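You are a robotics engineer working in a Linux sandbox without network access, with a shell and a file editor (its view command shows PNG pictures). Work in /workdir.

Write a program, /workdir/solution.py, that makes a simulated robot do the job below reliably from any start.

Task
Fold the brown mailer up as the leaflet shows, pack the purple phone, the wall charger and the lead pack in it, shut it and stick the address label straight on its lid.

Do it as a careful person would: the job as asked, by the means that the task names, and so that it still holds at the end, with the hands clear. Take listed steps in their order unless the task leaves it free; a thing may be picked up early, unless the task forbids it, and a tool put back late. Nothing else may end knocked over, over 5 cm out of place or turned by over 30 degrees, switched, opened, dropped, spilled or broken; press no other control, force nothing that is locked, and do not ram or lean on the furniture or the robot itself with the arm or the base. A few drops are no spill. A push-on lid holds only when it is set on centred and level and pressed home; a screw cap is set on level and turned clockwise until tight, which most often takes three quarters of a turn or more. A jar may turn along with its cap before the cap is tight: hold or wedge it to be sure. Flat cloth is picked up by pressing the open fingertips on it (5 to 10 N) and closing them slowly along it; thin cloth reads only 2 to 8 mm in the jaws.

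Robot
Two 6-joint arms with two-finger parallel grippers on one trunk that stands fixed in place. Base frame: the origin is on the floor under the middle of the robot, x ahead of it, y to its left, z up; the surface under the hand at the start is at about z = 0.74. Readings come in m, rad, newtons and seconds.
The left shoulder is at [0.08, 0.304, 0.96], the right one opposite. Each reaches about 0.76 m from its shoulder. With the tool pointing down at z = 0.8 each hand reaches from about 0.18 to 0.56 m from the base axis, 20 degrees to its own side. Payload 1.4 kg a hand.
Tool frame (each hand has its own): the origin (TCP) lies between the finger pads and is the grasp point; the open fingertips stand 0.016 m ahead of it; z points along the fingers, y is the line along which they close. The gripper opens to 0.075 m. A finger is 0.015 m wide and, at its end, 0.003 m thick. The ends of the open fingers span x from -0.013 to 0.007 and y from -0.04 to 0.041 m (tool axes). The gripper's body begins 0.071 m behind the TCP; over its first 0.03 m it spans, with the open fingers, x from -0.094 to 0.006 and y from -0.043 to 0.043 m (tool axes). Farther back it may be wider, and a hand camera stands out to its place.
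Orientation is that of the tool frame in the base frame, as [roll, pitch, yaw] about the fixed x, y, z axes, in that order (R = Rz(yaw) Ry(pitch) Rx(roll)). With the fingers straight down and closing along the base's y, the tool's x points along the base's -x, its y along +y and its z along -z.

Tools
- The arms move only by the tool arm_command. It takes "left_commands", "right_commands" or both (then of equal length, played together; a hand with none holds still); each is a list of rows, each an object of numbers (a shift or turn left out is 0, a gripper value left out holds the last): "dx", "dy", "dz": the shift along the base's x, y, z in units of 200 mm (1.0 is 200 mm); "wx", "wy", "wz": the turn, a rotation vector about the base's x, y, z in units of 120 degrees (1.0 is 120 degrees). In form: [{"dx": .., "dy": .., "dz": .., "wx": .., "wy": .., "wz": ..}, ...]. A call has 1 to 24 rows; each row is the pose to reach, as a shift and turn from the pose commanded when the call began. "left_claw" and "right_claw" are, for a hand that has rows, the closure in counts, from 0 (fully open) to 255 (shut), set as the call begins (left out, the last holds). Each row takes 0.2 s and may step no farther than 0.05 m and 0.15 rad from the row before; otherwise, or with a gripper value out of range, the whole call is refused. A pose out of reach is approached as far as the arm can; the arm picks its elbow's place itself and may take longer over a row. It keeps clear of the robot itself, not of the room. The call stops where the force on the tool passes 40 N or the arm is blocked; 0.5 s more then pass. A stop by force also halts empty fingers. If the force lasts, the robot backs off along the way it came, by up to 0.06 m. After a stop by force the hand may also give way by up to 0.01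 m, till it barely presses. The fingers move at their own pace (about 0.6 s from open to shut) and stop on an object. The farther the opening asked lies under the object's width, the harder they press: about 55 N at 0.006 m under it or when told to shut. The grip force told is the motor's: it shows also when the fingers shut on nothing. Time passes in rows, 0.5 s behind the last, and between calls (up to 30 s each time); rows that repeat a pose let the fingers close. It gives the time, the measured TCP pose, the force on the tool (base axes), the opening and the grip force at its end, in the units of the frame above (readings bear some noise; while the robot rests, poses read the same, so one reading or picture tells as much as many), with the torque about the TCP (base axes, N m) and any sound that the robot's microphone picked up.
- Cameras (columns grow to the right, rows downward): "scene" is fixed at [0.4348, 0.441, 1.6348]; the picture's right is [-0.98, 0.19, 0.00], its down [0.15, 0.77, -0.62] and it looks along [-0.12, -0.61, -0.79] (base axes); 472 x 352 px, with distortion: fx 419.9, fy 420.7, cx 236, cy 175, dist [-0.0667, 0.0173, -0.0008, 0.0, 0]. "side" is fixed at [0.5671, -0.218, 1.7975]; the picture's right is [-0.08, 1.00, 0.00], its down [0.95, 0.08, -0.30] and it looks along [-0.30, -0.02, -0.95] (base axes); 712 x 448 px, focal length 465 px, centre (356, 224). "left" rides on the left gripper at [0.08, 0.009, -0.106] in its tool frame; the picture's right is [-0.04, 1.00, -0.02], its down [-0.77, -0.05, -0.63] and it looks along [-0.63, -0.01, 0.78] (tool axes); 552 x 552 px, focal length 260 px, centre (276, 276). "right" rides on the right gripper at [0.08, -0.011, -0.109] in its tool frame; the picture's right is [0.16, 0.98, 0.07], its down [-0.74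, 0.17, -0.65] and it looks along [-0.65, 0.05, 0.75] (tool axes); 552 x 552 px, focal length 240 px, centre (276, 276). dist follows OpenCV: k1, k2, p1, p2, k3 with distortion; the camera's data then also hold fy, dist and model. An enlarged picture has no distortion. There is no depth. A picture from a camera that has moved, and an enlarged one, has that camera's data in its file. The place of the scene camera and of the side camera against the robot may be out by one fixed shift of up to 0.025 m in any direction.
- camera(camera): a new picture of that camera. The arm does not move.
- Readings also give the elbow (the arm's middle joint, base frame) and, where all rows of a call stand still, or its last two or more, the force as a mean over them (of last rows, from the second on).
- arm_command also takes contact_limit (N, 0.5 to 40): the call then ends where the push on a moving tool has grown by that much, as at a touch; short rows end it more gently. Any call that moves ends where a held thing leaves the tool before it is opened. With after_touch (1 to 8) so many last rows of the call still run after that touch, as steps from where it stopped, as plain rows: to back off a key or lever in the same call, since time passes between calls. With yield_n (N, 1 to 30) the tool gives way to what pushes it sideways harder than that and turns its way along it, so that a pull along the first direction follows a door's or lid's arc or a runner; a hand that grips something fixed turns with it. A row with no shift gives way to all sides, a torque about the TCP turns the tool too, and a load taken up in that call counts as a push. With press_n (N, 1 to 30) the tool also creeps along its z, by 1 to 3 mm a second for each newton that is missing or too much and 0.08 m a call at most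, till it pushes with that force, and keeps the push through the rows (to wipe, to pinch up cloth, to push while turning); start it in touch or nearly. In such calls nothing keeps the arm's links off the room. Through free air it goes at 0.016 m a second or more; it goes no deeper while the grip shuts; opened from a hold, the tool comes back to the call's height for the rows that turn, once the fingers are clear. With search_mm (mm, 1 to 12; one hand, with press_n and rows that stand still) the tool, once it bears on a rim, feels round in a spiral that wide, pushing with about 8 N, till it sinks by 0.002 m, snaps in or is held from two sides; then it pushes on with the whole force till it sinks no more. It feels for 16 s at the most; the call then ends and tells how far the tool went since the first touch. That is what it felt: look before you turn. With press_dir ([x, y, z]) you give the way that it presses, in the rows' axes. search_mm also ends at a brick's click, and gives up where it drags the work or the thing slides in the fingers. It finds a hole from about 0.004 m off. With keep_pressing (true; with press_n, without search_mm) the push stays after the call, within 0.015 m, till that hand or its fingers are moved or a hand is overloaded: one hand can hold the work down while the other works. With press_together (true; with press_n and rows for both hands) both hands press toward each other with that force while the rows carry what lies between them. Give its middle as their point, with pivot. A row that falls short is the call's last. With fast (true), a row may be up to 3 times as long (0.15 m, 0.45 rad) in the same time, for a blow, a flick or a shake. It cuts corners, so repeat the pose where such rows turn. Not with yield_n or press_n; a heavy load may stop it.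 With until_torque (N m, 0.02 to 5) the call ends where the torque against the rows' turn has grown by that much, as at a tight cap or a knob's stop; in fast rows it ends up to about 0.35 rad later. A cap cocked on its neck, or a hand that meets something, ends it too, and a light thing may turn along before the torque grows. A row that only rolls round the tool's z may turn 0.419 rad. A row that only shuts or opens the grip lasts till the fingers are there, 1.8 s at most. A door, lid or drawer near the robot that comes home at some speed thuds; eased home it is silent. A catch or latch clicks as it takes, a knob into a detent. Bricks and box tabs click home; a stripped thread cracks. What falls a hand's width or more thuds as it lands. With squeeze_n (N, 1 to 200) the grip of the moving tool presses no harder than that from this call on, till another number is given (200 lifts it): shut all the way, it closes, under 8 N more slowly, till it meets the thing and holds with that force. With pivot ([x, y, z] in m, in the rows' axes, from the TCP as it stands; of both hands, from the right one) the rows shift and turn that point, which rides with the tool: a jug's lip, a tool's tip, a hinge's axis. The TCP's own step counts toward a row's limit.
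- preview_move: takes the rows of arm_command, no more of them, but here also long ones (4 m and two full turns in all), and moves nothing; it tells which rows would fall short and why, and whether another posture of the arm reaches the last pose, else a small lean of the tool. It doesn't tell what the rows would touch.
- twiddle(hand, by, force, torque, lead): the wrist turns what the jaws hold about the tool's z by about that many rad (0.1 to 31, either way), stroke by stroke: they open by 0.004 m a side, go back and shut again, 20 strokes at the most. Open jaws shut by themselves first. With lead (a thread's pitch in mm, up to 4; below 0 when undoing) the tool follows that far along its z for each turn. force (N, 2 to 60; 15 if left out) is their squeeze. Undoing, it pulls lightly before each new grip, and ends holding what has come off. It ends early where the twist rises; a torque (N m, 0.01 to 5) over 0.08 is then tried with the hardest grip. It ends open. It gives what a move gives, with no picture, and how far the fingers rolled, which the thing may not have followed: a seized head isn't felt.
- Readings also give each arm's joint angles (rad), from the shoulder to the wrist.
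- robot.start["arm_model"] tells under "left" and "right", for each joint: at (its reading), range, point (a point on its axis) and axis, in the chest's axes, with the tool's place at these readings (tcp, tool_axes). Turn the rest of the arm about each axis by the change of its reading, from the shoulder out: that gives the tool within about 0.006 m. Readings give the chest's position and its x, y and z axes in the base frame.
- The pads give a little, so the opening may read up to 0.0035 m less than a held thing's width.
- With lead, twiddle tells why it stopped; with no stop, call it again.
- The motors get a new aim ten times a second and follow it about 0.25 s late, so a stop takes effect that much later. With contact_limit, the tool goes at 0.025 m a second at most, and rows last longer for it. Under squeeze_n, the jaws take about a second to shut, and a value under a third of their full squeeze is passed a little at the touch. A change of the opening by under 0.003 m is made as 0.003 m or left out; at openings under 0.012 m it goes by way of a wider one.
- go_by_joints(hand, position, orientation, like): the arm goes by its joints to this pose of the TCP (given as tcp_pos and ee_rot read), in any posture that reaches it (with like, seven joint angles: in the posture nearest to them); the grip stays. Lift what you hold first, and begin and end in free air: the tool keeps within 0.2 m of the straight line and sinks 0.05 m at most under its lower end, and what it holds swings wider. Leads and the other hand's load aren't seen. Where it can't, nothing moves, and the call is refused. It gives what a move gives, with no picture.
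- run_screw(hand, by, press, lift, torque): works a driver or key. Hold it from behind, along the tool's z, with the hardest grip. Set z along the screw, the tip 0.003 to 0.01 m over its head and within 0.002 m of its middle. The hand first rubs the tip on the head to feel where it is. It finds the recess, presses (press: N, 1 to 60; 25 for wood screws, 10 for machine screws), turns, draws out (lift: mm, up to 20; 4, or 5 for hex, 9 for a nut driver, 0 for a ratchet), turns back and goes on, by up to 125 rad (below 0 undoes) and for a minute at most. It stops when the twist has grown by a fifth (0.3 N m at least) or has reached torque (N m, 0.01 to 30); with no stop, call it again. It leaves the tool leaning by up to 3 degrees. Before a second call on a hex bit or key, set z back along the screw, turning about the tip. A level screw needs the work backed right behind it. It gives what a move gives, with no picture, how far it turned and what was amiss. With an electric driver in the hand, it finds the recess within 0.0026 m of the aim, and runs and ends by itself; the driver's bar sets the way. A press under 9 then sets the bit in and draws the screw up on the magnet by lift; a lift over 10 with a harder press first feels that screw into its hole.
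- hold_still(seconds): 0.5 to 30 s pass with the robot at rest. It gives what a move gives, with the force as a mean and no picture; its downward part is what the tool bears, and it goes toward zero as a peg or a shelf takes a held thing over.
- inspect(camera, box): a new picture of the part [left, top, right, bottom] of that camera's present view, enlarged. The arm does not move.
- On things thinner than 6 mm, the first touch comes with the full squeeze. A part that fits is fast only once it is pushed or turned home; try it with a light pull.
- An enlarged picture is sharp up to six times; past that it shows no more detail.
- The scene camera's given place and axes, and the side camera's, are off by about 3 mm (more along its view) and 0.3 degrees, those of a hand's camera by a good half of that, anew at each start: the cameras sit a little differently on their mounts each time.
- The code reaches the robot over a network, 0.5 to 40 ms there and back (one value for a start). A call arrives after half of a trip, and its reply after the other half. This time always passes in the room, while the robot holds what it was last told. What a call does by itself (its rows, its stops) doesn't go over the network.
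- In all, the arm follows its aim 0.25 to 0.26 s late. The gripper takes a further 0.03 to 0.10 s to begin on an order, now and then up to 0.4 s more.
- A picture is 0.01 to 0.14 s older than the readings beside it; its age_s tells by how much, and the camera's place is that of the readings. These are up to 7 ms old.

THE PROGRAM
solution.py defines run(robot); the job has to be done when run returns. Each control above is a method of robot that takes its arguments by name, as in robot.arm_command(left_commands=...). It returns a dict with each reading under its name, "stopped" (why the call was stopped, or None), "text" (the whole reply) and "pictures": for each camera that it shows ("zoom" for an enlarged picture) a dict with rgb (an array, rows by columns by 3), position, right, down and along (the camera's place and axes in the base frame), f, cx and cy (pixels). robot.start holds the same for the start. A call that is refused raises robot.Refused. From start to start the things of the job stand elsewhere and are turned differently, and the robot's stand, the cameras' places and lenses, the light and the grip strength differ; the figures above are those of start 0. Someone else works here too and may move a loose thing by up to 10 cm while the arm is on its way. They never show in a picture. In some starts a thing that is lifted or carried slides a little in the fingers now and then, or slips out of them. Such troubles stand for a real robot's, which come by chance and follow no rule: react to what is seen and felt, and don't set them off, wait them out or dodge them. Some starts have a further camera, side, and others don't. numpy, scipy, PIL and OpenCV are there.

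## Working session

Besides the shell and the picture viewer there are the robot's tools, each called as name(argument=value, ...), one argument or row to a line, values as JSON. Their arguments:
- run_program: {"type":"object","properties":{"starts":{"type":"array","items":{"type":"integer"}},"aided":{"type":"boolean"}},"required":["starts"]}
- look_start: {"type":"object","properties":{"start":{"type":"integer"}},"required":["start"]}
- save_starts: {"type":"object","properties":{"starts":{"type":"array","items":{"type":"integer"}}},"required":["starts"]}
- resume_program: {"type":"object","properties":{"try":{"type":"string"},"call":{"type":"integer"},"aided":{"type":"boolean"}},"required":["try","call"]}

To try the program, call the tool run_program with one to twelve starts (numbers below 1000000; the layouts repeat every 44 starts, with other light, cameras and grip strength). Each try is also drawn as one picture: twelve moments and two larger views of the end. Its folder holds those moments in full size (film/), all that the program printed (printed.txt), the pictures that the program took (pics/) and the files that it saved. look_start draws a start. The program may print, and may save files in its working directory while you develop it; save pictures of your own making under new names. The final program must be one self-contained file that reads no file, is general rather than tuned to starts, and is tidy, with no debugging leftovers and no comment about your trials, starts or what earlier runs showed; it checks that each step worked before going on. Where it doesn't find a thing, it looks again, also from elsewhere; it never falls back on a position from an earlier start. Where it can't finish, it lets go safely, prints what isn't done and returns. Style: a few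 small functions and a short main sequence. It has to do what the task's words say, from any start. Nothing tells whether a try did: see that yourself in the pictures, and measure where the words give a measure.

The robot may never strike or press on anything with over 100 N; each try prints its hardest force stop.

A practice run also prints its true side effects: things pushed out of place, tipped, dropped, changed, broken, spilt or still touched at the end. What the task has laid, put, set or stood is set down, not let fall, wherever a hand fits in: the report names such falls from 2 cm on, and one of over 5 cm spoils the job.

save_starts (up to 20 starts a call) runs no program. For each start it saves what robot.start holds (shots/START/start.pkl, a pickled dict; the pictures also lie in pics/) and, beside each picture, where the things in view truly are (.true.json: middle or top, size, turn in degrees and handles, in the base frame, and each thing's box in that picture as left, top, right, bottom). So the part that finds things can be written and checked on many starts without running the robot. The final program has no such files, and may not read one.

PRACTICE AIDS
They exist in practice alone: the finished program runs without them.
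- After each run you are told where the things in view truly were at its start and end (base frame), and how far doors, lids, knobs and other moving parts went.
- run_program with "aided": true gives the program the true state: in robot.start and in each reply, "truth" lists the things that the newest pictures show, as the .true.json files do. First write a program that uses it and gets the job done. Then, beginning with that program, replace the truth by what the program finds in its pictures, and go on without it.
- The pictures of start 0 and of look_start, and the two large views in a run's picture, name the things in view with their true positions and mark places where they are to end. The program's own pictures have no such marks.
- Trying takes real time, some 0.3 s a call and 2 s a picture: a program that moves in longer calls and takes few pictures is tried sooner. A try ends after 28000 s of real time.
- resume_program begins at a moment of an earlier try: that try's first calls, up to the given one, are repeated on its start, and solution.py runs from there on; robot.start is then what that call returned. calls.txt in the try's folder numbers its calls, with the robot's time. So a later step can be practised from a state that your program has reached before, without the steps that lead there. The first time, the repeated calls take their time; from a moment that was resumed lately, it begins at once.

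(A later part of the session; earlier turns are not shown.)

```bash
cd /workdir && cat > /tmp/t.py <<'E'
import json,glob,pickle
for s in range(60):
    d={}
    for f in sorted(glob.glob(f'shots/{s}/pics/*.true.json')):
        for t in json.load(open(f))['things']:
            d.setdefault(t['name'],t)
    st=pickle.load(open(f'shots/{s}/start.pkl','rb'))
    o=f'{s:2d} {len(st["pictures"])} '
    for n in ['brown mailer','purple phone','wall charger','lead pack','address label']:
        t=d.get(n)
        o+= f"| {t['centre'][0]:.2f} {t['centre'][1]:5.2f} {t['centre'][2]:.3f} {t['yaw']:4.0f} " if t else '| ---------- '
    print(o, d['brown mailer']['size'], st['pictures']['scene']['rgb'].shape)
E
python3 /tmp/t.py
mkdir -p dev && cat > dev/mont.py <<'E'
import sys,cv2,numpy as np
def mont(files,out,cols=3,w=None):
    ims=[cv2.imread(f) if isinstance(f,str) else f for f in files]
    if w: ims=[cv2.resize(i,(w,int(i.shape[0]*w/i.shape[1])),interpolation=cv2.INTER_AREA if w<i.shape[1] else cv2.INTER_CUBIC) for i in ims]
    H=max(i.shape[0] for i in ims);W=max(i.shape[1] for i in ims)
    rows=(len(ims)+cols-1)//cols
    M=np.zeros((rows*H,cols*W,3),np.uint8)
    for k,i in enumerate(ims):
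        M[(k//cols)*H:(k//cols)*H+i.shape[0],(k%cols)*W:(k%cols)*W+i.shape[1]]=i
    cv2.imwrite(out,M)
if __name__=='__main__':
    mont(sys.argv[4:],sys.argv[1],int(sys.argv[2]),int(sys.argv[3]) or None)
E
python3 dev/mont.py /tmp/m.png 4 480 shots/{0,1,2,3,4,5,6,7,10,12,16,18}/pics/000_scene.png
```

```text
 0 4 | 0.25 -0.14 0.741  -99 | 0.33  0.04 0.749 -117 | 0.56 -0.02 0.748  119 | 0.62 -0.16 0.748   68 | 0.16 -0.50 0.815 -114  [0.181, 0.112, 0.002] (352, 472, 3)
 1 4 | 0.32  0.04 0.747  -91 | 0.38  0.34 0.754   58 | 0.57  0.23 0.754 -128 | 0.50  0.36 0.754  136 | 0.47 -0.29 0.821 -100  [0.181, 0.112, 0.002] (352, 472, 3)
 2 4 | 0.38 -0.24 0.748   95 | 0.59 -0.01 0.754  -70 | 0.44  0.09 0.755 -133 | 0.62  0.10 0.755   90 | 0.37 -0.55 0.822  -76  [0.181, 0.112, 0.002] (352, 472, 3)
 3 4 | 0.36 -0.10 0.739 -113 | 0.29  0.13 0.746  143 | 0.43  0.11 0.748   56 | 0.60  0.10 0.746    0 | 0.41 -0.44 0.813 -115  [0.181, 0.112, 0.002] (352, 472, 3)
 4 4 | 0.41 -0.01 0.743 -110 | 0.62  0.20 0.750 -127 | 0.33  0.23 0.750  -94 | 0.56  0.29 0.750 -172 | 0.49 -0.35 0.817 -110  [0.181, 0.112, 0.002] (352, 472, 3)
 5 4 | 0.25 -0.02 0.737  -93 | 0.41  0.18 0.743   92 | 0.44  0.33 0.744  -63 | 0.31  0.30 0.744  178 | 0.50 -0.30 0.811 -116  [0.181, 0.112, 0.002] (352, 472, 3)
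 6 4 | 0.39  0.05 0.736 -108 | 0.29  0.26 0.742  -26 | 0.48  0.19 0.745 -176 | 0.61  0.09 0.745 -138 | 0.48 -0.39 0.810 -126  [0.181, 0.112, 0.002] (352, 472, 3)
 7 4 | 0.39 -0.09 0.738  -91 | 0.36  0.22 0.744   97 | 0.71  0.03 0.745  -99 | 0.52  0.15 0.745  118 | 0.58 -0.34 0.812  -99  [0.181, 0.112, 0.002] (352, 472, 3)
 8 4 | 0.35  0.01 0.742  -94 | 0.37  0.29 0.748 -109 | 0.52  0.34 0.749  119 | 0.56  0.21 0.749 -151 | 0.44 -0.21 0.816 -110  [0.181, 0.112, 0.002] (352, 472, 3)
 9 4 | 0.36  0.02 0.732 -107 | 0.41  0.26 0.739  -94 | 0.67  0.12 0.739   64 | 0.58  0.16 0.739 -170 | 0.46 -0.36 0.806  -66  [0.181, 0.112, 0.002] (352, 472, 3)
10 4 | 0.32  0.07 0.738  -48 | 0.35  0.42 0.744  109 | 0.21  0.36 0.745  -58 | 0.55  0.36 0.745  -84 | 0.38 -0.25 0.812  -74  [0.181, 0.112, 0.002] (352, 472, 3)
11 4 | 0.36  0.01 0.740 -104 | 0.56  0.16 0.746 -110 | 0.39  0.30 0.747  -59 | 0.56  0.27 0.747 -141 | 0.44 -0.29 0.814 -117  [0.181, 0.112, 0.002] (352, 472, 3)
12 4 | 0.28 -0.28 0.750  -14 | 0.33  0.14 0.757   32 | 0.44  0.12 0.757 -126 | 0.55  0.09 0.757  -42 | 0.40 -0.50 0.824  -98  [0.181, 0.112, 0.002] (352, 472, 3)
13 4 | 0.35  0.03 0.745 -102 | 0.26  0.22 0.752  -90 | 0.58  0.23 0.752  -28 | 0.51  0.14 0.754   92 | 0.24 -0.41 0.819  -72  [0.181, 0.112, 0.002] (352, 472, 3)
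14 4 | 0.38 -0.12 0.734  -69 | 0.44  0.16 0.741    2 | 0.64 -0.04 0.743    0 | 0.55  0.13 0.741  -99 | 0.48 -0.48 0.808  -77  [0.181, 0.112, 0.002] (352, 472, 3)
15 4 | 0.29  0.10 0.733  -98 | 0.37  0.32 0.741   81 | 0.59  0.21 0.740  -27 | 0.48  0.25 0.740  -91 | 0.40 -0.29 0.807  -98  [0.181, 0.112, 0.002] (352, 472, 3)
16 4 | 0.43 -0.05 0.736 -129 | 0.49  0.18 0.742  -90 | 0.45  0.30 0.742   83 | 0.37  0.27 0.742   91 | 0.56 -0.36 0.810  -76  [0.181, 0.112, 0.002] (352, 472, 3)
17 4 | 0.37  0.04 0.736  -80 | 0.53  0.23 0.744   54 | 0.37  0.29 0.743  158 | 0.55  0.32 0.743   58 | 0.62 -0.24 0.810 -120  [0.181, 0.112, 0.002] (352, 472, 3)
18 4 | 0.30 -0.15 0.734  -86 | 0.49  0.09 0.740 -121 | 0.36  0.21 0.741  -44 | 0.53  0.22 0.741  143 | 0.52 -0.44 0.808  -47  [0.181, 0.112, 0.002] (352, 472, 3)
19 4 | 0.31  0.02 0.750  -78 | 0.24  0.30 0.757  164 | 0.53  0.35 0.757   12 | 0.35  0.33 0.757 -103 | 0.48 -0.19 0.824  -82  [0.181, 0.112, 0.002] (352, 472, 3)
20 4 | 0.46 -0.04 0.734  -61 | 0.45  0.25 0.740 -177 | 0.68  0.22 0.741 -117 | 0.56  0.15 0.743  -96 | 0.50 -0.39 0.808 -106  [0.181, 0.112, 0.002] (352, 472, 3)
21 4 | 0.30  0.00 0.735  -57 | 0.22  0.26 0.741  -78 | 0.35  0.24 0.742 -103 | 0.43  0.19 0.744 -127 | 0.42 -0.32 0.809  -73  [0.181, 0.112, 0.002] (352, 472, 3)
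22 4 | 0.39  0.02 0.738 -105 | 0.67  0.20 0.745 -150 | 0.44  0.31 0.745 -124 | 0.57  0.19 0.745   22 | 0.60 -0.27 0.812  -59  [0.181, 0.112, 0.002] (352, 472, 3)
23 4 | 0.33 -0.13 0.733  -88 | 0.37  0.16 0.740  -18 | 0.68  0.10 0.740 -150 | 0.49  0.15 0.740    0 | 0.46 -0.46 0.807 -122  [0.181, 0.112, 0.002] (352, 472, 3)
24 4 | 0.36 -0.11 0.738 -104 | 0.30  0.22 0.745  108 | 0.53  0.20 0.745   35 | 0.52  0.12 0.745 -163 | 0.38 -0.43 0.812 -112  [0.181, 0.112, 0.002] (352, 472, 3)
25 4 | 0.42  0.07 0.734   99 | 0.26  0.31 0.740  102 | 0.27  0.22 0.741  -39 | 0.52  0.29 0.741  155 | 0.40 -0.27 0.808 -104  [0.181, 0.112, 0.002] (352, 472, 3)
26 4 | 0.33 -0.05 0.736  -93 | 0.26  0.25 0.743   94 | 0.57  0.25 0.743  -18 | 0.50  0.16 0.743   13 | 0.47 -0.37 0.810 -116  [0.181, 0.112, 0.002] (352, 472, 3)
27 4 | 0.25 -0.09 0.734  -90 | 0.38  0.14 0.740 -178 | 0.53  0.07 0.741 -163 | 0.49  0.18 0.741  -18 | 0.41 -0.38 0.808 -112  [0.181, 0.112, 0.002] (352, 472, 3)
28 4 | 0.40 -0.09 0.742 -102 | 0.43  0.17 0.749  -95 | 0.63 -0.06 0.751 -125 | 0.58  0.12 0.749    8 | 0.56 -0.52 0.816  -89  [0.181, 0.112, 0.002] (352, 472, 3)
29 4 | 0.41 -0.02 0.733  -71 | 0.64  0.07 0.741   92 | 0.53  0.12 0.742  -97 | 0.47  0.21 0.740  163 | 0.49 -0.39 0.807 -111  [0.181, 0.112, 0.002] (352, 472, 3)
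30 4 | 0.23  0.10 0.749  -80 | 0.49  0.33 0.755  -79 | 0.25  0.41 0.756  158 | 0.39  0.44 0.756  106 | 0.40 -0.20 0.823  -60  [0.181, 0.112, 0.002] (352, 472, 3)
31 4 | 0.27 -0.04 0.738  -93 | 0.56  0.19 0.745   32 | 0.42  0.21 0.745 -121 | 0.54  0.10 0.745  144 | 0.36 -0.38 0.812 -125  [0.181, 0.112, 0.002] (352, 472, 3)
32 4 | 0.40  0.01 0.735  -40 | 0.28  0.27 0.741  153 | 0.42  0.24 0.743 -148 | 0.54  0.23 0.744  164 | 0.51 -0.24 0.809 -111  [0.181, 0.112, 0.002] (352, 472, 3)
33 4 | 0.35 -0.11 0.740  -93 | 0.28  0.23 0.746   82 | 0.34  0.33 0.747 -163 | 0.43  0.24 0.747 -133 | 0.47 -0.38 0.814  -75  [0.181, 0.112, 0.002] (352, 472, 3)
34 4 | 0.37  0.03 0.737  -79 | 0.28  0.31 0.743  179 | 0.41  0.23 0.745   35 | 0.39  0.35 0.744  -18 | 0.45 -0.23 0.811 -114  [0.181, 0.112, 0.002] (352, 472, 3)
35 4 | 0.40 -0.05 0.731 -105 | 0.32  0.17 0.738  -65 | 0.62  0.33 0.738   -2 | 0.52  0.23 0.738  -64 | 0.60 -0.32 0.805 -115  [0.181, 0.112, 0.002] (352, 472, 3)
36 4 | 0.34  0.06 0.740  -93 | 0.34  0.29 0.748   51 | 0.55  0.18 0.749 -111 | 0.54  0.27 0.747 -167 | 0.51 -0.34 0.814  -60  [0.181, 0.112, 0.002] (352, 472, 3)
37 4 | 0.42  0.08 0.741  -91 | 0.38  0.26 0.749  135 | 0.56  0.22 0.749  109 | 0.62  0.12 0.750   -2 | 0.57 -0.34 0.815 -122  [0.181, 0.112, 0.002] (352, 472, 3)
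38 4 | 0.41 -0.06 0.747  -41 | 0.41  0.23 0.753  -18 | 0.51  0.21 0.754  -28 | 0.54  0.30 0.754 -118 | 0.58 -0.27 0.821 -114  [0.181, 0.112, 0.002] (352, 472, 3)
39 4 | 0.31  0.07 0.744 -135 | 0.38  0.29 0.751  -96 | 0.52  0.29 0.751  -63 | 0.27  0.37 0.751  -49 | 0.34 -0.26 0.819 -101  [0.181, 0.112, 0.002] (352, 472, 3)
40 4 | 0.37  0.04 0.744 -127 | 0.70  0.04 0.750  129 | 0.58  0.11 0.751   49 | 0.73  0.16 0.751  -86 | 0.51 -0.40 0.818 -110  [0.181, 0.112, 0.002] (352, 472, 3)
41 4 | 0.42  0.05 0.746  -68 | 0.29  0.29 0.752  144 | 0.64  0.29 0.753  113 | 0.48  0.31 0.753  103 | 0.56 -0.23 0.820  -75  [0.181, 0.112, 0.002] (352, 472, 3)
42 4 | 0.38  0.01 0.747  -62 | 0.37  0.27 0.753  111 | 0.46  0.24 0.754  -93 | 0.61  0.14 0.756  -30 | 0.36 -0.30 0.821 -116  [0.181, 0.112, 0.002] (352, 472, 3)
43 4 | 0.36  0.01 0.736 -108 | 0.56  0.20 0.742 -120 | 0.41  0.25 0.744  138 | 0.64  0.09 0.743  -35 | 0.42 -0.37 0.810 -122  [0.181, 0.112, 0.002] (352, 472, 3)
44 4 | 0.25 -0.14 0.749  -99 | 0.33  0.04 0.758 -117 | 0.56 -0.02 0.756  119 | 0.62 -0.16 0.756   68 | 0.16 -0.50 0.823 -114  [0.181, 0.112, 0.002] (352, 472, 3)
45 4 | 0.32  0.04 0.740  -91 | 0.38  0.34 0.746   58 | 0.57  0.23 0.747 -128 | 0.50  0.36 0.747  136 | 0.47 -0.29 0.814 -100  [0.181, 0.112, 0.002] (352, 472, 3)
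46 4 | 0.38 -0.24 0.739   95 | 0.59 -0.01 0.745  -70 | 0.44  0.09 0.746 -133 | 0.62  0.10 0.746   90 | 0.37 -0.55 0.813  -76  [0.181, 0.112, 0.002] (352, 472, 3)
47 4 | 0.36 -0.10 0.736 -113 | 0.29  0.13 0.742  143 | 0.43  0.11 0.745   56 | 0.60  0.10 0.743    0 | 0.41 -0.44 0.810 -115  [0.181, 0.112, 0.002] (352, 472, 3)
48 4 | 0.41 -0.01 0.735 -110 | 0.62  0.20 0.742 -127 | 0.33  0.23 0.742  -94 | 0.56  0.29 0.742 -172 | 0.49 -0.35 0.809 -110  [0.181, 0.112, 0.002] (352, 472, 3)
49 4 | 0.25 -0.02 0.734  -93 | 0.41  0.18 0.741   92 | 0.44  0.33 0.741  -63 | 0.31  0.30 0.741  178 | 0.50 -0.30 0.808 -116  [0.181, 0.112, 0.002] (352, 472, 3)
50 4 | 0.39  0.05 0.734 -108 | 0.29  0.26 0.740  -26 | 0.48  0.19 0.743 -176 | 0.61  0.09 0.743 -138 | 0.48 -0.39 0.808 -126  [0.181, 0.112, 0.002] (352, 472, 3)
51 4 | 0.39 -0.09 0.740  -91 | 0.36  0.22 0.747   97 | 0.71  0.03 0.747  -99 | 0.52  0.15 0.747  118 | 0.58 -0.34 0.814  -99  [0.181, 0.112, 0.002] (352, 472, 3)
52 4 | 0.35  0.01 0.735  -94 | 0.37  0.29 0.741 -109 | 0.52  0.34 0.742  119 | 0.56  0.21 0.742 -151 | 0.44 -0.21 0.809 -110  [0.181, 0.112, 0.002] (352, 472, 3)
53 4 | 0.36  0.02 0.748 -107 | 0.41  0.26 0.756  -94 | 0.67  0.12 0.755   64 | 0.58  0.16 0.755 -170 | 0.46 -0.36 0.823  -66  [0.181, 0.112, 0.002] (352, 472, 3)
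54 4 | 0.32  0.07 0.744  -48 | 0.35  0.42 0.751  109 | 0.21  0.36 0.751  -58 | 0.55  0.36 0.751  -84 | 0.38 -0.25 0.818  -74  [0.181, 0.112, 0.002] (352, 472, 3)
55 4 | 0.36  0.01 0.737 -104 | 0.56  0.16 0.743 -110 | 0.39  0.30 0.744  -59 | 0.56  0.27 0.744 -141 | 0.44 -0.29 0.811 -117  [0.181, 0.112, 0.002] (352, 472, 3)
56 4 | 0.28 -0.28 0.749  -14 | 0.33  0.14 0.756   32 | 0.44  0.12 0.756 -126 | 0.55  0.09 0.756  -42 | 0.40 -0.50 0.823  -98  [0.181, 0.112, 0.002] (352, 472, 3)
57 4 | 0.35  0.03 0.747 -102 | 0.26  0.22 0.753  -90 | 0.58  0.23 0.754  -28 | 0.51  0.14 0.755   92 | 0.24 -0.41 0.821  -72  [0.181, 0.112, 0.002] (352, 472, 3)
58 4 | 0.38 -0.12 0.733  -69 | 0.44  0.16 0.740    2 | 0.64 -0.04 0.742    0 | 0.55  0.13 0.740  -99 | 0.48 -0.48 0.807  -77  [0.181, 0.112, 0.002] (352, 472, 3)
59 4 | 0.29  0.10 0.746  -98 | 0.37  0.32 0.754   81 | 0.59  0.21 0.753  -27 | 0.48  0.25 0.753  -91 | 0.40 -0.29 0.820  -98  [0.181, 0.112, 0.002] (352, 472, 3)
```

View /tmp/m.png

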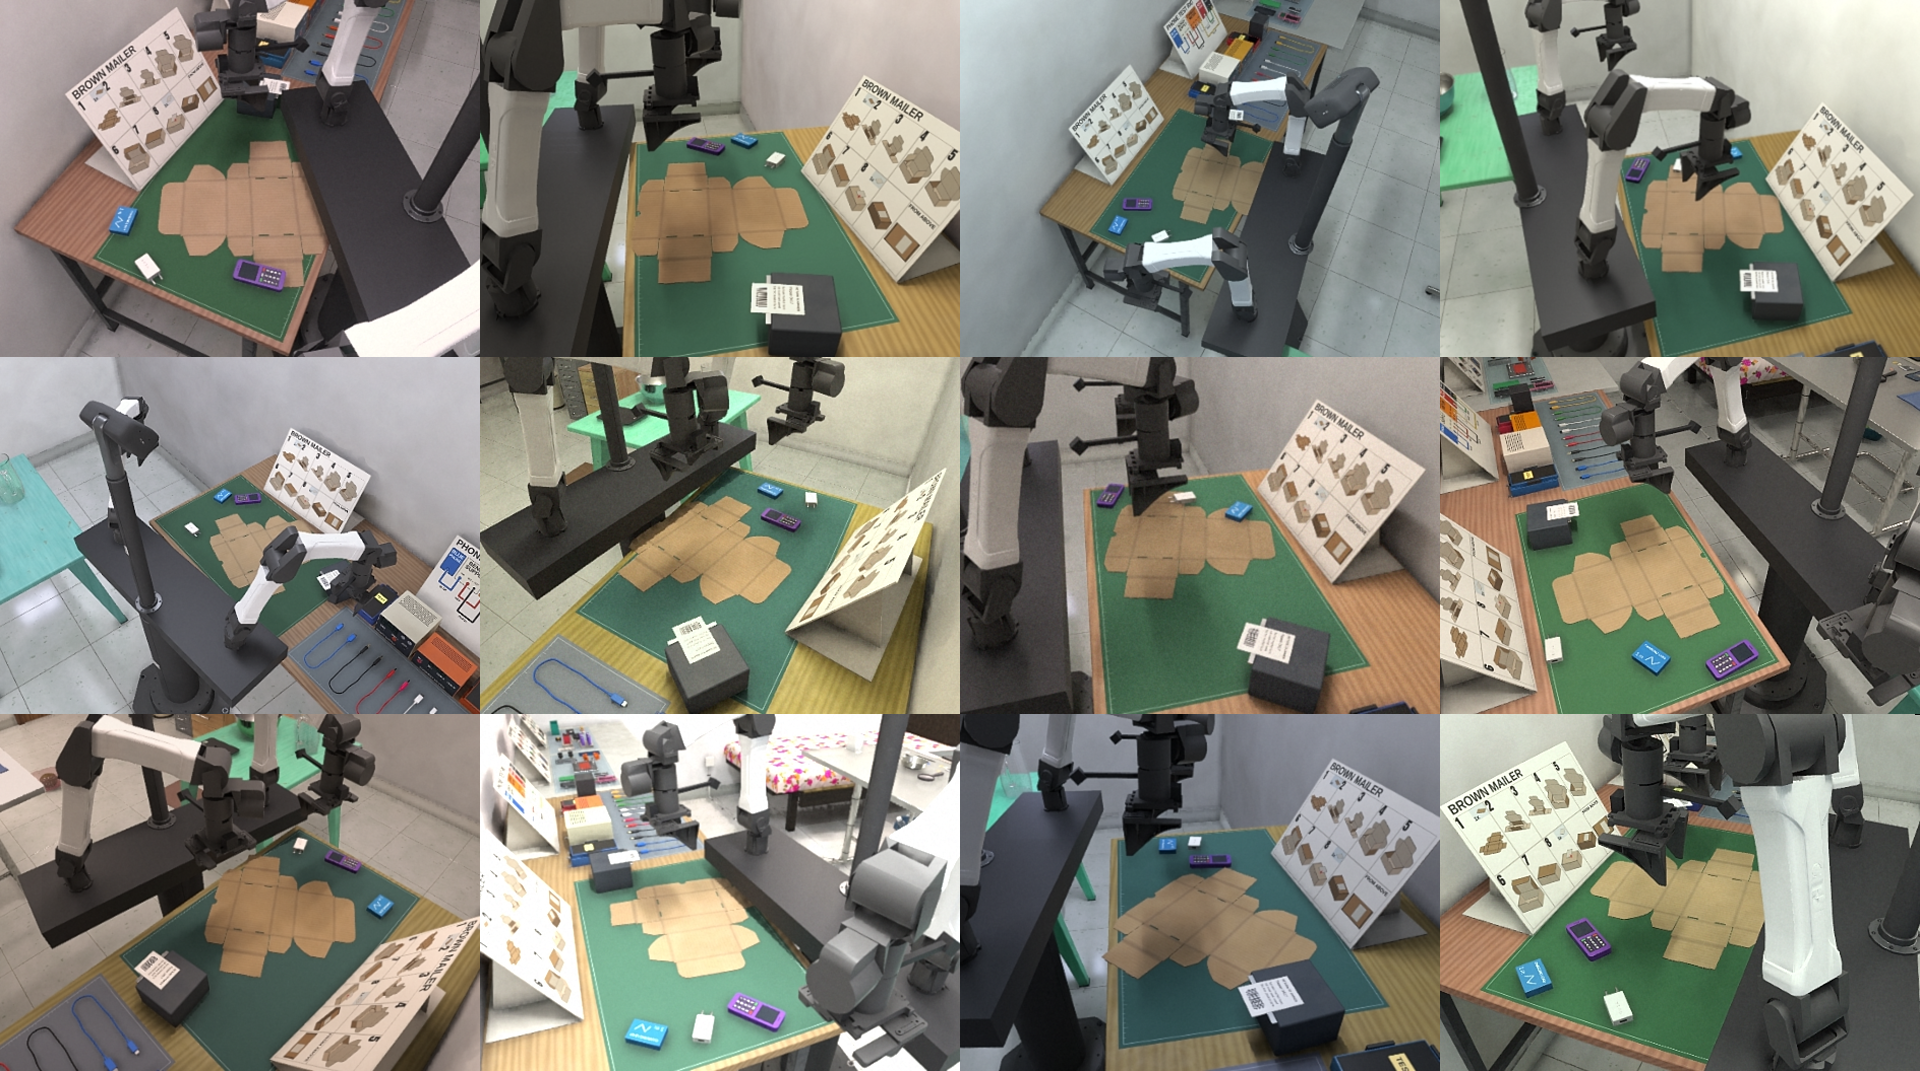

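```bash
cd /workdir && python3 dev/mont.py /tmp/m.png 3 640 shots/{1,2,3,4,5,6,7,10,12}/pics/000_side.png; python3 - <<'E'
import pickle
for s in range(44):
    st=pickle.load(open(f'/workdir/shots/{s}/start.pkl','rb'))
    p=st['pictures']
    print(s,[ (k,p[k]['rgb'].shape[:2],round(p[k]['f']),[round(x,2) for x in p[k]['position']] if k in('scene','side') else '', p[k].get('model')) for k in p])
E
cat > solution.py <<'E'
def run(robot):
    p=robot.start['pictures']['scene']
    print(p['rgb'].shape)
    H,W=p['rgb'].shape[:2]
    s=W/480
    robot.inspect(camera='scene',box=[int(320*s),int(70*s),int(479*s),int(290*s)])
    robot.inspect(camera='scene',box=[int(330*s),int(85*s),int(410*s),int(165*s)])
    robot.inspect(camera='scene',box=[int(399*s),int(120*s),int(479*s),int(215*s)])
    robot.inspect(camera='scene',box=[int(320*s),int(135*s),int(410*s),int(225*s)])
    robot.inspect(camera='scene',box=[int(370*s),int(180*s),int(460*s),int(270*s)])
E
```

```text
0 [('scene', (352, 472), 420, [np.float64(0.43), np.float64(0.44), np.float64(1.63)], 'radial'), ('right', (552, 552), 240, '', None), ('left', (552, 552), 260, '', None), ('side', (448, 712), 465, [np.float64(0.57), np.float64(-0.22), np.float64(1.8)], None)]
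1 [('scene', (352, 472), 391, [np.float64(0.35), np.float64(-0.7), np.float64(1.36)], 'radial'), ('right', (552, 552), 240, '', None), ('left', (552, 552), 248, '', None), ('side', (448, 712), 474, [np.float64(0.08), np.float64(0.09), np.float64(1.72)], None)]
2 [('scene', (352, 472), 452, [np.float64(0.05), np.float64(0.84), np.float64(2.27)], 'radial'), ('right', (552, 552), 259, '', None), ('left', (552, 552), 259, '', None), ('side', (448, 712), 370, [np.float64(0.26), np.float64(-0.29), np.float64(1.83)], None)]
3 [('scene', (352, 472), 447, [np.float64(0.02), np.float64(-0.98), np.float64(1.69)], 'radial'), ('right', (552, 552), 259, '', None), ('left', (552, 552), 211, '', None), ('side', (448, 712), 540, [np.float64(0.19), np.float64(-0.1), np.float64(1.82)], None)]
4 [('scene', (352, 472), 456, [np.float64(-0.43), np.float64(-0.83), np.float64(2.15)], 'radial'), ('right', (552, 552), 264, '', None), ('left', (552, 552), 257, '', None), ('side', (448, 712), 528, [np.float64(0.61), np.float64(0.03), np.float64(1.88)], None)]
5 [('scene', (352, 472), 344, [np.float64(0.76), np.float64(-0.56), np.float64(1.39)], 'radial'), ('right', (552, 552), 240, '', None), ('left', (552, 552), 218, '', None), ('side', (448, 712), 452, [np.float64(0.04), np.float64(0.09), np.float64(1.71)], None)]
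6 [('scene', (352, 472), 418, [np.float64(0.23), np.float64(-0.8), np.float64(1.39)], 'radial'), ('right', (552, 552), 222, '', None), ('left', (552, 552), 245, '', None), ('side', (448, 712), 615, [np.float64(-0.01), np.float64(-0.19), np.float64(2.09)], None)]
7 [('scene', (352, 472), 413, [np.float64(0.68), np.float64(0.61), np.float64(1.56)], 'radial'), ('right', (552, 552), 226, '', None), ('left', (552, 552), 247, '', None), ('side', (448, 712), 513, [np.float64(0.21), np.float64(-0.07), np.float64(1.78)], None)]
8 [('scene', (352, 472), 447, [np.float64(0.13), np.float64(1.04), np.float64(1.54)], 'radial'), ('right', (552, 552), 223, '', None), ('left', (552, 552), 232, '', None), ('side', (448, 712), 578, [np.float64(0.29), np.float64(-0.05), np.float64(1.74)], None)]
9 [('scene', (352, 472), 349, [np.float64(0.52), np.float64(0.67), np.float64(1.4)], 'radial'), ('right', (552, 552), 253, '', None), ('left', (552, 552), 258, '', None), ('side', (448, 712), 615, [np.float64(-0.0), np.float64(-0.2), np.float64(2.06)], None)]
10 [('scene', (352, 472), 347, [np.float64(0.82), np.float64(-0.34), np.float64(1.52)], 'radial'), ('right', (552, 552), 209, '', None), ('left', (552, 552), 248, '', None), ('side', (448, 712), 482, [np.float64(0.2), np.float64(0.07), np.float64(1.77)], None)]
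11 [('scene', (352, 472), 374, [np.float64(0.79), np.float64(0.31), np.float64(1.59)], 'radial'), ('right', (552, 552), 217, '', None), ('left', (552, 552), 220, '', None), ('side', (448, 712), 513, [np.float64(0.21), np.float64(-0.08), np.float64(1.72)], None)]
12 [('scene', (352, 472), 410, [np.float64(0.67), np.float64(0.6), np.float64(1.43)], 'radial'), ('right', (552, 552), 235, '', None), ('left', (552, 552), 231, '', None), ('side', (448, 712), 498, [np.float64(0.18), np.float64(-0.03), np.float64(1.82)], None)]
13 [('scene', (352, 472), 409, [np.float64(0.18), np.float64(0.54), np.float64(1.68)], 'radial'), ('right', (552, 552), 256, '', None), ('left', (552, 552), 263, '', None), ('side', (448, 712), 298, [np.float64(0.15), np.float64(-0.08), np.float64(1.84)], None)]
14 [('scene', (352, 472), 411, [np.float64(0.73), np.float64(0.65), np.float64(1.5)], 'radial'), ('right', (552, 552), 226, '', None), ('left', (552, 552), 240, '', None), ('side', (448, 712), 532, [np.float64(0.16), np.float64(-0.26), np.float64(1.79)], None)]
15 [('scene', (352, 472), 438, [np.float64(0.17), np.float64(0.92), np.float64(1.65)], 'radial'), ('right', (552, 552), 241, '', None), ('left', (552, 552), 264, '', None), ('side', (448, 712), 492, [np.float64(0.21), np.float64(-0.05), np.float64(1.73)], None)]
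16 [('scene', (352, 472), 402, [np.float64(0.44), np.float64(-0.78), np.float64(1.31)], 'radial'), ('right', (552, 552), 254, '', None), ('left', (552, 552), 244, '', None), ('side', (448, 712), 615, [np.float64(0.8), np.float64(0.13), np.float64(2.04)], None)]
17 [('scene', (352, 472), 434, [np.float64(-0.01), np.float64(0.71), np.float64(1.81)], 'radial'), ('right', (552, 552), 249, '', None), ('left', (552, 552), 264, '', None), ('side', (448, 712), 484, [np.float64(0.28), np.float64(-0.06), np.float64(1.75)], None)]
18 [('scene', (352, 472), 422, [np.float64(0.08), np.float64(0.61), np.float64(1.32)], 'radial'), ('right', (552, 552), 253, '', None), ('left', (552, 552), 211, '', None), ('side', (448, 712), 557, [np.float64(0.07), np.float64(-0.11), np.float64(1.75)], None)]
19 [('scene', (352, 472), 430, [np.float64(0.28), np.float64(-0.6), np.float64(1.44)], 'radial'), ('right', (552, 552), 248, '', None), ('left', (552, 552), 240, '', None), ('side', (448, 712), 615, [np.float64(-0.03), np.float64(-0.13), np.float64(2.05)], None)]
20 [('scene', (352, 472), 434, [np.float64(-0.11), np.float64(-0.89), np.float64(1.6)], 'radial'), ('right', (552, 552), 222, '', None), ('left', (552, 552), 223, '', None), ('side', (448, 712), 526, [np.float64(0.25), np.float64(-0.11), np.float64(1.75)], None)]
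21 [('scene', (352, 472), 362, [np.float64(0.19), np.float64(0.56), np.float64(1.55)], 'radial'), ('right', (552, 552), 261, '', None), ('left', (552, 552), 261, '', None), ('side', (448, 712), 579, [np.float64(0.14), np.float64(-0.04), np.float64(1.77)], None)]
22 [('scene', (352, 472), 418, [np.float64(0.81), np.float64(0.58), np.float64(1.63)], 'radial'), ('right', (552, 552), 253, '', None), ('left', (552, 552), 250, '', None), ('side', (448, 712), 517, [np.float64(0.28), np.float64(0.14), np.float64(1.82)], None)]
23 [('scene', (352, 472), 410, [np.float64(0.28), np.float64(-0.78), np.float64(1.48)], 'radial'), ('right', (552, 552), 209, '', None), ('left', (552, 552), 225, '', None), ('side', (448, 712), 608, [np.float64(0.01), np.float64(0.05), np.float64(2.15)], None)]
24 [('scene', (352, 472), 438, [np.float64(0.16), np.float64(-0.75), np.float64(1.46)], 'radial'), ('right', (552, 552), 231, '', None), ('left', (552, 552), 240, '', None), ('side', (448, 712), 608, [np.float64(-0.06), np.float64(0.12), np.float64(2.13)], None)]
25 [('scene', (352, 472), 351, [np.float64(0.48), np.float64(0.71), np.float64(1.37)], 'radial'), ('right', (552, 552), 258, '', None), ('left', (552, 552), 226, '', None), ('side', (448, 712), 448, [np.float64(0.23), np.float64(-0.24), np.float64(1.78)], None)]
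26 [('scene', (352, 472), 402, [np.float64(0.06), np.float64(-0.68), np.float64(1.41)], 'radial'), ('right', (552, 552), 238, '', None), ('left', (552, 552), 218, '', None), ('side', (448, 712), 615, [np.float64(0.03), np.float64(-0.08), np.float64(2.15)], None)]
27 [('scene', (352, 472), 411, [np.float64(0.52), np.float64(0.62), np.float64(1.6)], 'radial'), ('right', (552, 552), 230, '', None), ('left', (552, 552), 264, '', None), ('side', (448, 712), 554, [np.float64(0.15), np.float64(-0.23), np.float64(1.8)], None)]
28 [('scene', (352, 472), 414, [np.float64(0.21), np.float64(-0.88), np.float64(1.37)], 'radial'), ('right', (552, 552), 256, '', None), ('left', (552, 552), 210, '', None), ('side', (448, 712), 480, [np.float64(0.21), np.float64(-0.13), np.float64(1.77)], None)]
29 [('scene', (352, 472), 415, [np.float64(0.46), np.float64(0.76), np.float64(1.43)], 'radial'), ('right', (552, 552), 228, '', None), ('left', (552, 552), 265, '', None), ('side', (448, 712), 615, [np.float64(0.04), np.float64(-0.26), np.float64(2.09)], None)]
30 [('scene', (352, 472), 372, [np.float64(0.73), np.float64(-0.46), np.float64(1.38)], 'radial'), ('right', (552, 552), 247, '', None), ('left', (552, 552), 230, '', None), ('side', (448, 712), 416, [np.float64(0.23), np.float64(0.09), np.float64(1.75)], None)]
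31 [('scene', (352, 472), 425, [np.float64(-0.04), np.float64(0.46), np.float64(1.66)], 'radial'), ('right', (552, 552), 214, '', None), ('left', (552, 552), 256, '', None), ('side', (448, 712), 544, [np.float64(0.44), np.float64(0.04), np.float64(1.85)], None)]
32 [('scene', (352, 472), 424, [np.float64(0.41), np.float64(-0.62), np.float64(1.58)], 'radial'), ('right', (552, 552), 211, '', None), ('left', (552, 552), 227, '', None), ('side', (448, 712), 615, [np.float64(0.16), np.float64(-0.28), np.float64(2.08)], None)]
33 [('scene', (352, 472), 412, [np.float64(0.11), np.float64(-0.67), np.float64(1.44)], 'radial'), ('right', (552, 552), 216, '', None), ('left', (552, 552), 220, '', None), ('side', (448, 712), 580, [np.float64(0.05), np.float64(-0.02), np.float64(1.72)], None)]
34 [('scene', (352, 472), 438, [np.float64(-0.11), np.float64(0.76), np.float64(1.75)], 'radial'), ('right', (552, 552), 217, '', None), ('left', (552, 552), 245, '', None), ('side', (448, 712), 532, [np.float64(0.2), np.float64(-0.0), np.float64(1.74)], None)]
35 [('scene', (352, 472), 345, [np.float64(-0.01), np.float64(0.39), np.float64(1.67)], 'radial'), ('right', (552, 552), 213, '', None), ('left', (552, 552), 213, '', None), ('side', (448, 712), 615, [np.float64(0.17), np.float64(-0.2), np.float64(2.13)], None)]
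36 [('scene', (352, 472), 416, [np.float64(-0.02), np.float64(0.78), np.float64(1.7)], 'radial'), ('right', (552, 552), 211, '', None), ('left', (552, 552), 232, '', None), ('side', (448, 712), 530, [np.float64(0.24), np.float64(-0.08), np.float64(1.75)], None)]
37 [('scene', (352, 472), 331, [np.float64(0.34), np.float64(0.61), np.float64(1.47)], 'radial'), ('right', (552, 552), 234, '', None), ('left', (552, 552), 248, '', None), ('side', (448, 712), 403, [np.float64(0.65), np.float64(-0.16), np.float64(1.73)], None)]
38 [('scene', (352, 472), 434, [np.float64(0.43), np.float64(-0.72), np.float64(1.86)], 'radial'), ('right', (552, 552), 226, '', None), ('left', (552, 552), 213, '', None), ('side', (448, 712), 445, [np.float64(0.18), np.float64(0.13), np.float64(1.77)], None)]
39 [('scene', (352, 472), 438, [np.float64(0.01), np.float64(1.05), np.float64(1.57)], 'radial'), ('right', (552, 552), 241, '', None), ('left', (552, 552), 216, '', None), ('side', (448, 712), 472, [np.float64(0.24), np.float64(-0.16), np.float64(1.76)], None)]
40 [('scene', (352, 472), 447, [np.float64(-0.16), np.float64(-0.9), np.float64(1.55)], 'radial'), ('right', (552, 552), 251, '', None), ('left', (552, 552), 235, '', None), ('side', (448, 712), 517, [np.float64(0.19), np.float64(-0.07), np.float64(1.8)], None)]
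41 [('scene', (352, 472), 430, [np.float64(0.43), np.float64(-0.71), np.float64(1.34)], 'radial'), ('right', (552, 552), 252, '', None), ('left', (552, 552), 213, '', None), ('side', (448, 712), 531, [np.float64(0.09), np.float64(-0.06), np.float64(1.71)], None)]
42 [('scene', (352, 472), 430, [np.float64(-0.67), np.float64(-0.66), np.float64(2.07)], 'radial'), ('right', (552, 552), 236, '', None), ('left', (552, 552), 242, '', None), ('side', (448, 712), 585, [np.float64(0.18), np.float64(-0.07), np.float64(1.81)], None)]
43 [('scene', (352, 472), 438, [np.float64(0.29), np.float64(0.92), np.float64(1.52)], 'radial'), ('right', (552, 552), 226, '', None), ('left', (552, 552), 223, '', None), ('side', (448, 712), 553, [np.float64(0.19), np.float64(-0.17), np.float64(1.69)], None)]
```

run_program(
  starts=[1],
)

```text
start 1: the program ran to its end; ended at 0 s after 5 calls; force stops 0; side effects: none; picture: runs/004_start1/film.png
truly, at the start (base frame, m): brown mailer middle [0.315, 0.036, 0.747], turned -91.0 degrees; purple phone middle [0.376, 0.336, 0.754], turned 58.0 degrees; brown mailer inside top [0.319, 0.036, 0.748], turned -91.0 degrees; wall charger middle [0.566, 0.234, 0.754], turned -128.0 degrees; lead pack middle [0.496, 0.357, 0.754], turned 136.0 degrees; address label middle [0.469, -0.295, 0.821], turned -100.0 degrees; brown mailer right front ear middle [0.228, -0.076, 0.747], turned to -0.0 degrees (shut 90.0, open 0.0); brown mailer front wall middle [0.229, 0.037, 0.747], turned to 0.0 degrees (shut 90.0, open 0.0); brown mailer right outer wall middle [0.314, -0.086, 0.747], turned to -0.0 degrees (shut 90.0, open 0.0); brown mailer right wall top middle [0.313, -0.12, 0.747], turned to 0.0 degrees (shut 90.0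, open 0.0); brown mailer left inner wall middle [0.317, 0.224, 0.747], turned to 0.0 degrees (shut 90.0, open 0.0); brown mailer left wall top middle [0.317, 0.191, 0.747], turned to 0.0 degrees (shut 90.0, open 0.0); brown mailer right inner wall middle [0.313, -0.152, 0.747], turned to 0.0 degrees (shut 90.0, open 0.0); brown mailer left outer wall middle [0.317, 0.158, 0.747], turned to -0.0 degrees (shut 90.0, open 0.0); brown mailer right back ear middle [0.399, -0.078, 0.747], turned to 0.0 degrees (shut 90.0, open 0.0); brown mailer back wall middle [0.402, 0.035, 0.747], turned to -0.0 degrees (shut 90.0, open 0.0)
truly, at the end (base frame, m): brown mailer middle [0.315, 0.036, 0.747], turned -91.0 degrees; purple phone middle [0.376, 0.336, 0.754], turned 58.0 degrees; brown mailer inside top [0.319, 0.036, 0.748], turned -91.0 degrees; wall charger middle [0.566, 0.234, 0.754], turned -128.0 degrees; lead pack middle [0.496, 0.357, 0.754], turned 136.0 degrees; address label middle [0.469, -0.295, 0.821], turned -100.0 degrees; brown mailer right front ear middle [0.228, -0.076, 0.747], turned to -0.0 degrees (shut 90.0, open 0.0); brown mailer front wall middle [0.229, 0.037, 0.747], turned to 0.0 degrees (shut 90.0, open 0.0); brown mailer right outer wall middle [0.314, -0.086, 0.747], turned to -0.0 degrees (shut 90.0, open 0.0); brown mailer right wall top middle [0.313, -0.12, 0.747], turned to 0.0 degrees (shut 90.0, open 0.0); brown mailer left inner wall middle [0.317, 0.224, 0.747], turned to 0.0 degrees (shut 90.0, open 0.0); brown mailer left wall top middle [0.317, 0.191, 0.747], turned to 0.0 degrees (shut 90.0, open 0.0); brown mailer right inner wall middle [0.313, -0.152, 0.747], turned to 0.0 degrees (shut 90.0, open 0.0); brown mailer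 left outer wall middle [0.317, 0.158, 0.747], turned to -0.0 degrees (shut 90.0, open 0.0); brown mailer right back ear middle [0.399, -0.078, 0.747], turned to 0.0 degrees (shut 90.0, open 0.0); brown mailer back wall middle [0.402, 0.035, 0.747], turned to -0.0 degrees (shut 90.0, open 0.0)
truly, parts that move: brown mailer right front ear turns from 90 (shut) to 0 (open) degrees: -0 at the start, -0 to -0 on the way, -0 at the end; brown mailer front wall turns from 90 (shut) to 0 (open) degrees: 0 at the start, 0 to 0 on the way, 0 at the end; brown mailer right outer wall turns from 90 (shut) to 0 (open) degrees: -0 at the start, -0 to -0 on the way, -0 at the end; brown mailer right wall top turns from 90 (shut) to 0 (open) degrees: 0 at the start, 0 to 0 on the way, 0 at the end; brown mailer left inner wall turns from 90 (shut) to 0 (open) degrees: 0 at the start, 0 to 0 on the way, 0 at the end; brown mailer left wall top turns from 90 (shut) to 0 (open) degrees: 0 at the start, 0 to 0 on the way, 0 at the end; brown mailer right inner wall turns from 90 (shut) to 0 (open) degrees: 0 at the start, 0 to 0 on the way, 0 at the end; brown mailer left outer wall turns from 90 (shut) to 0 (open) degrees: -0 at the start, -0 to -0 on the way, -0 at the end
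(352, 472, 3)
```

View /tmp/m.png

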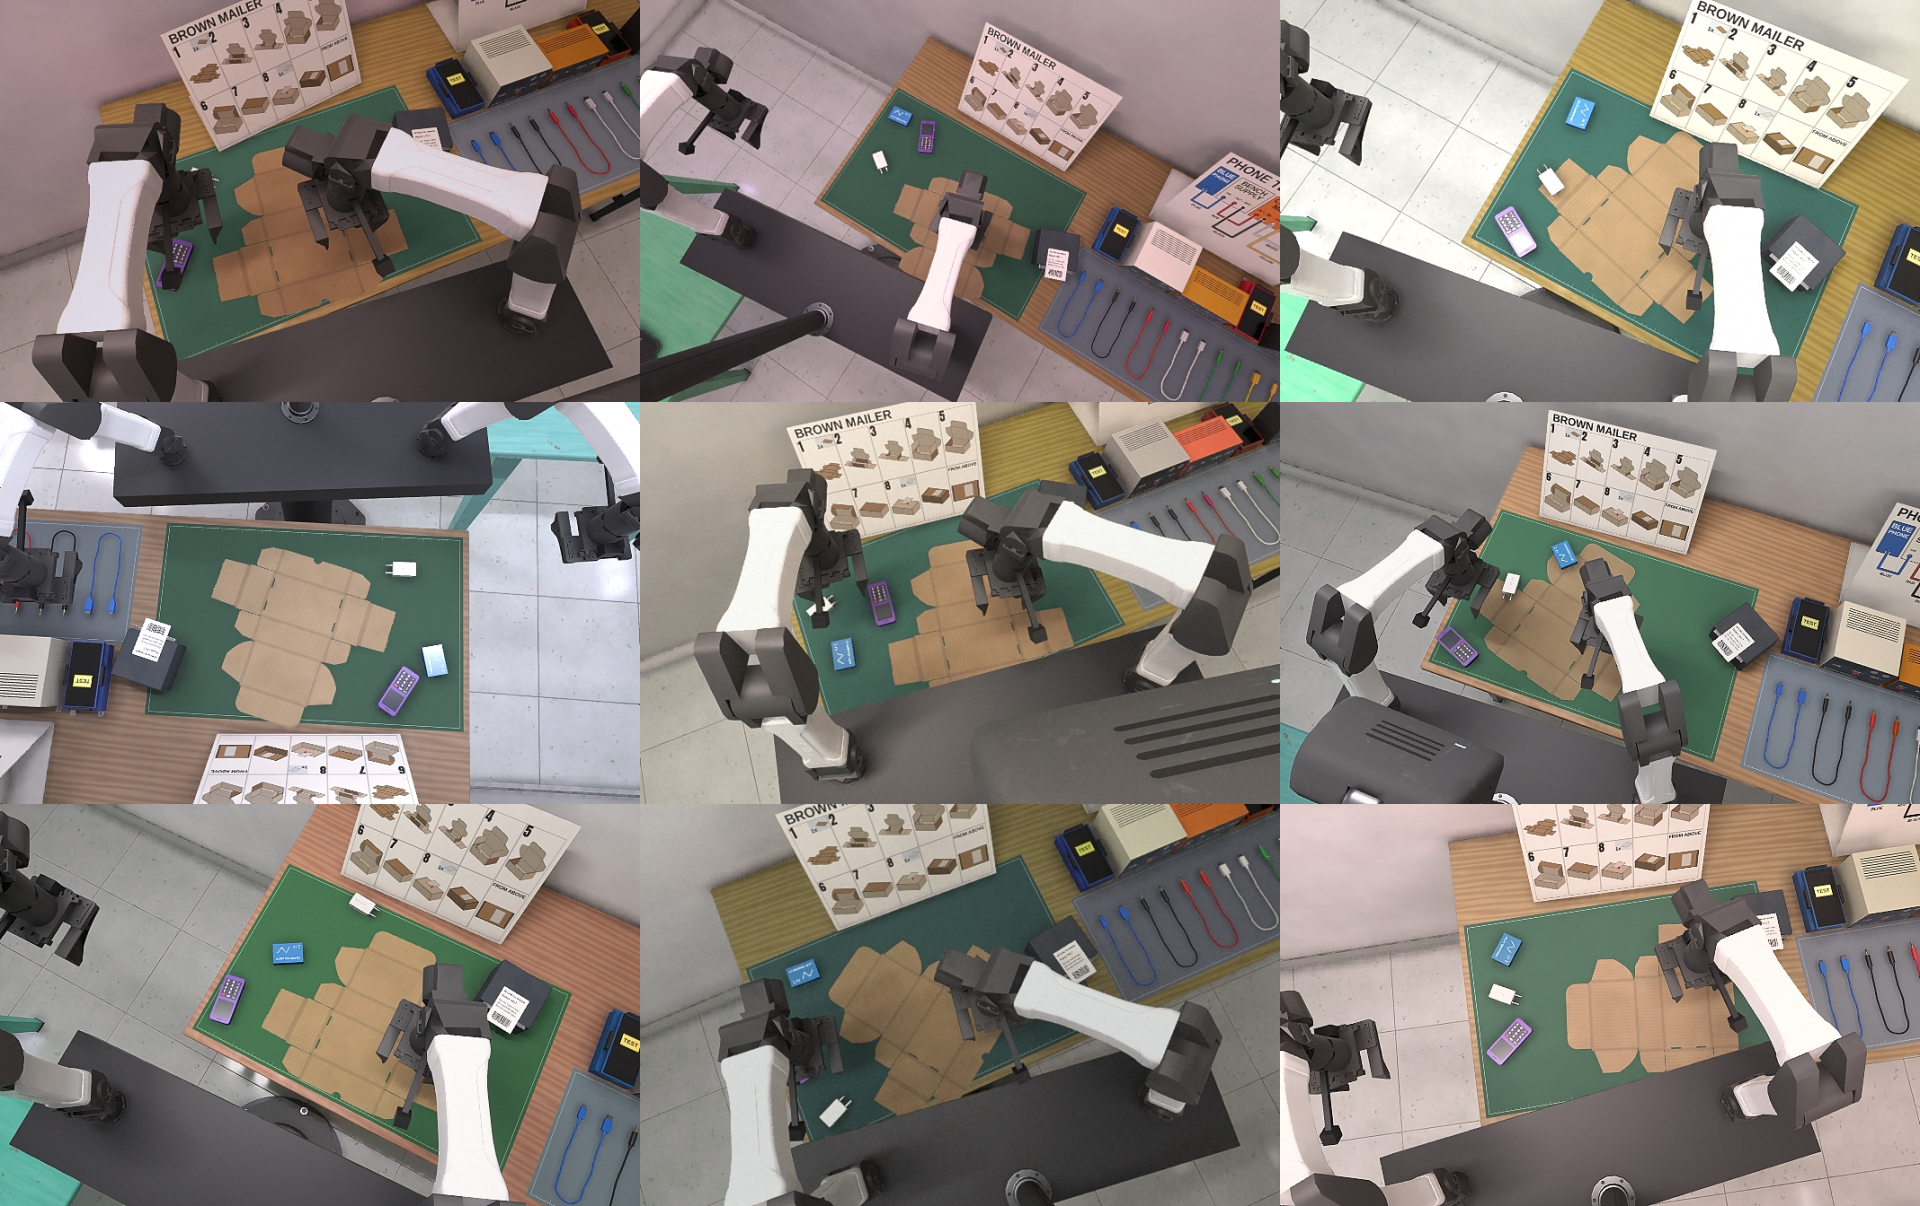

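```bash
cd /workdir && ls runs/004_start1 runs/004_start1/pics; cat runs/004_start1/calls.txt; cat runs/004_start1/pics/*zoom.json; python3 dev/mont.py /tmp/m.png 2 900 $(ls runs/004_start1/pics/*zoom*.png | tail -4); python3 -c "
import cv2,glob
for f in sorted(glob.glob('/workdir/runs/004_start1/*/*.png')): print(f,cv2.imread(f).shape)"
```

```text
runs/004_start1:
calls.txt
film
film.png
pics
printed.txt
solution.py

runs/004_start1/pics:
000_left.json
000_left.png
000_right.json
000_right.png
000_scene.json
000_scene.png
000_side.json
000_side.png
001_zoom.json
001_zoom.png
002_zoom.json
002_zoom.png
003_zoom.json
003_zoom.png
004_zoom.json
004_zoom.png
005_zoom.json
005_zoom.png
1 0.1 s inspect
2 0.1 s inspect
3 0.1 s inspect
4 0.1 s inspect
5 0.1 s inspect
{"position": [0.3528, -0.7043, 1.3641], "right": [0.9965, -0.0835, 0.0], "down": [-0.0481, -0.5735, -0.8178], "along": [0.0683, 0.8149, -0.5755], "f": 603.6, "cx": 65.0, "cy": 183.4, "age_s": 0.094}{"position": [0.3528, -0.7043, 1.3641], "right": [0.9965, -0.0835, 0.0], "down": [-0.0481, -0.5735, -0.8178], "along": [0.0683, 0.8149, -0.5755], "f": 1679.9, "cx": -291.7, "cy": 431.4, "age_s": 0.057}{"position": [0.3528, -0.7043, 1.3641], "right": [0.9965, -0.0835, 0.0], "down": [-0.0481, -0.5735, -0.8178], "along": [0.0683, 0.8149, -0.5755], "f": 1417.2, "cx": -469.3, "cy": 238.4, "age_s": 0.077}{"position": [0.3528, -0.7043, 1.3641], "right": [0.9965, -0.0835, 0.0], "down": [-0.0481, -0.5735, -0.8178], "along": [0.0683, 0.8149, -0.5755], "f": 1513.3, "cx": -217.8, "cy": 192.8, "age_s": 0.041}{"position": [0.3528, -0.7043, 1.3641], "right": [0.9965, -0.0835, 0.0], "down": [-0.0481, -0.5735, -0.8178], "along": [0.0683, 0.8149, -0.5755], "f": 1507.3, "cx": -414.9, "cy": 16.0, "age_s": 0.061}/workdir/runs/004_start1/film/00_0s.png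 (400, 640, 3)
/workdir/runs/004_start1/film/01_0s.png (400, 640, 3)
/workdir/runs/004_start1/film/02_0s.png (400, 640, 3)
/workdir/runs/004_start1/film/03_0s.png (400, 640, 3)
/workdir/runs/004_start1/film/04_0s.png (400, 640, 3)
/workdir/runs/004_start1/film/05_0s.png (400, 640, 3)
/workdir/runs/004_start1/film/06_0s.png (400, 640, 3)
/workdir/runs/004_start1/film/07_0s.png (400, 640, 3)
/workdir/runs/004_start1/film/08_0s.png (400, 640, 3)
/workdir/runs/004_start1/film/09_0s.png (400, 640, 3)
/workdir/runs/004_start1/film/10_0s.png (400, 640, 3)
/workdir/runs/004_start1/film/11_0s.png (400, 640, 3)
/workdir/runs/004_start1/pics/000_left.png (552, 552, 3)
/workdir/runs/004_start1/pics/000_right.png (552, 552, 3)
/workdir/runs/004_start1/pics/000_scene.png (352, 472, 3)
/workdir/runs/004_start1/pics/000_side.png (448, 712, 3)
/workdir/runs/004_start1/pics/001_zoom.png (351, 472, 3)
/workdir/runs/004_start1/pics/002_zoom.png (351, 472, 3)
/workdir/runs/004_start1/pics/003_zoom.png (351, 472, 3)
/workdir/runs/004_start1/pics/004_zoom.png (351, 472, 3)
/workdir/runs/004_start1/pics/005_zoom.png (351, 472, 3)
```

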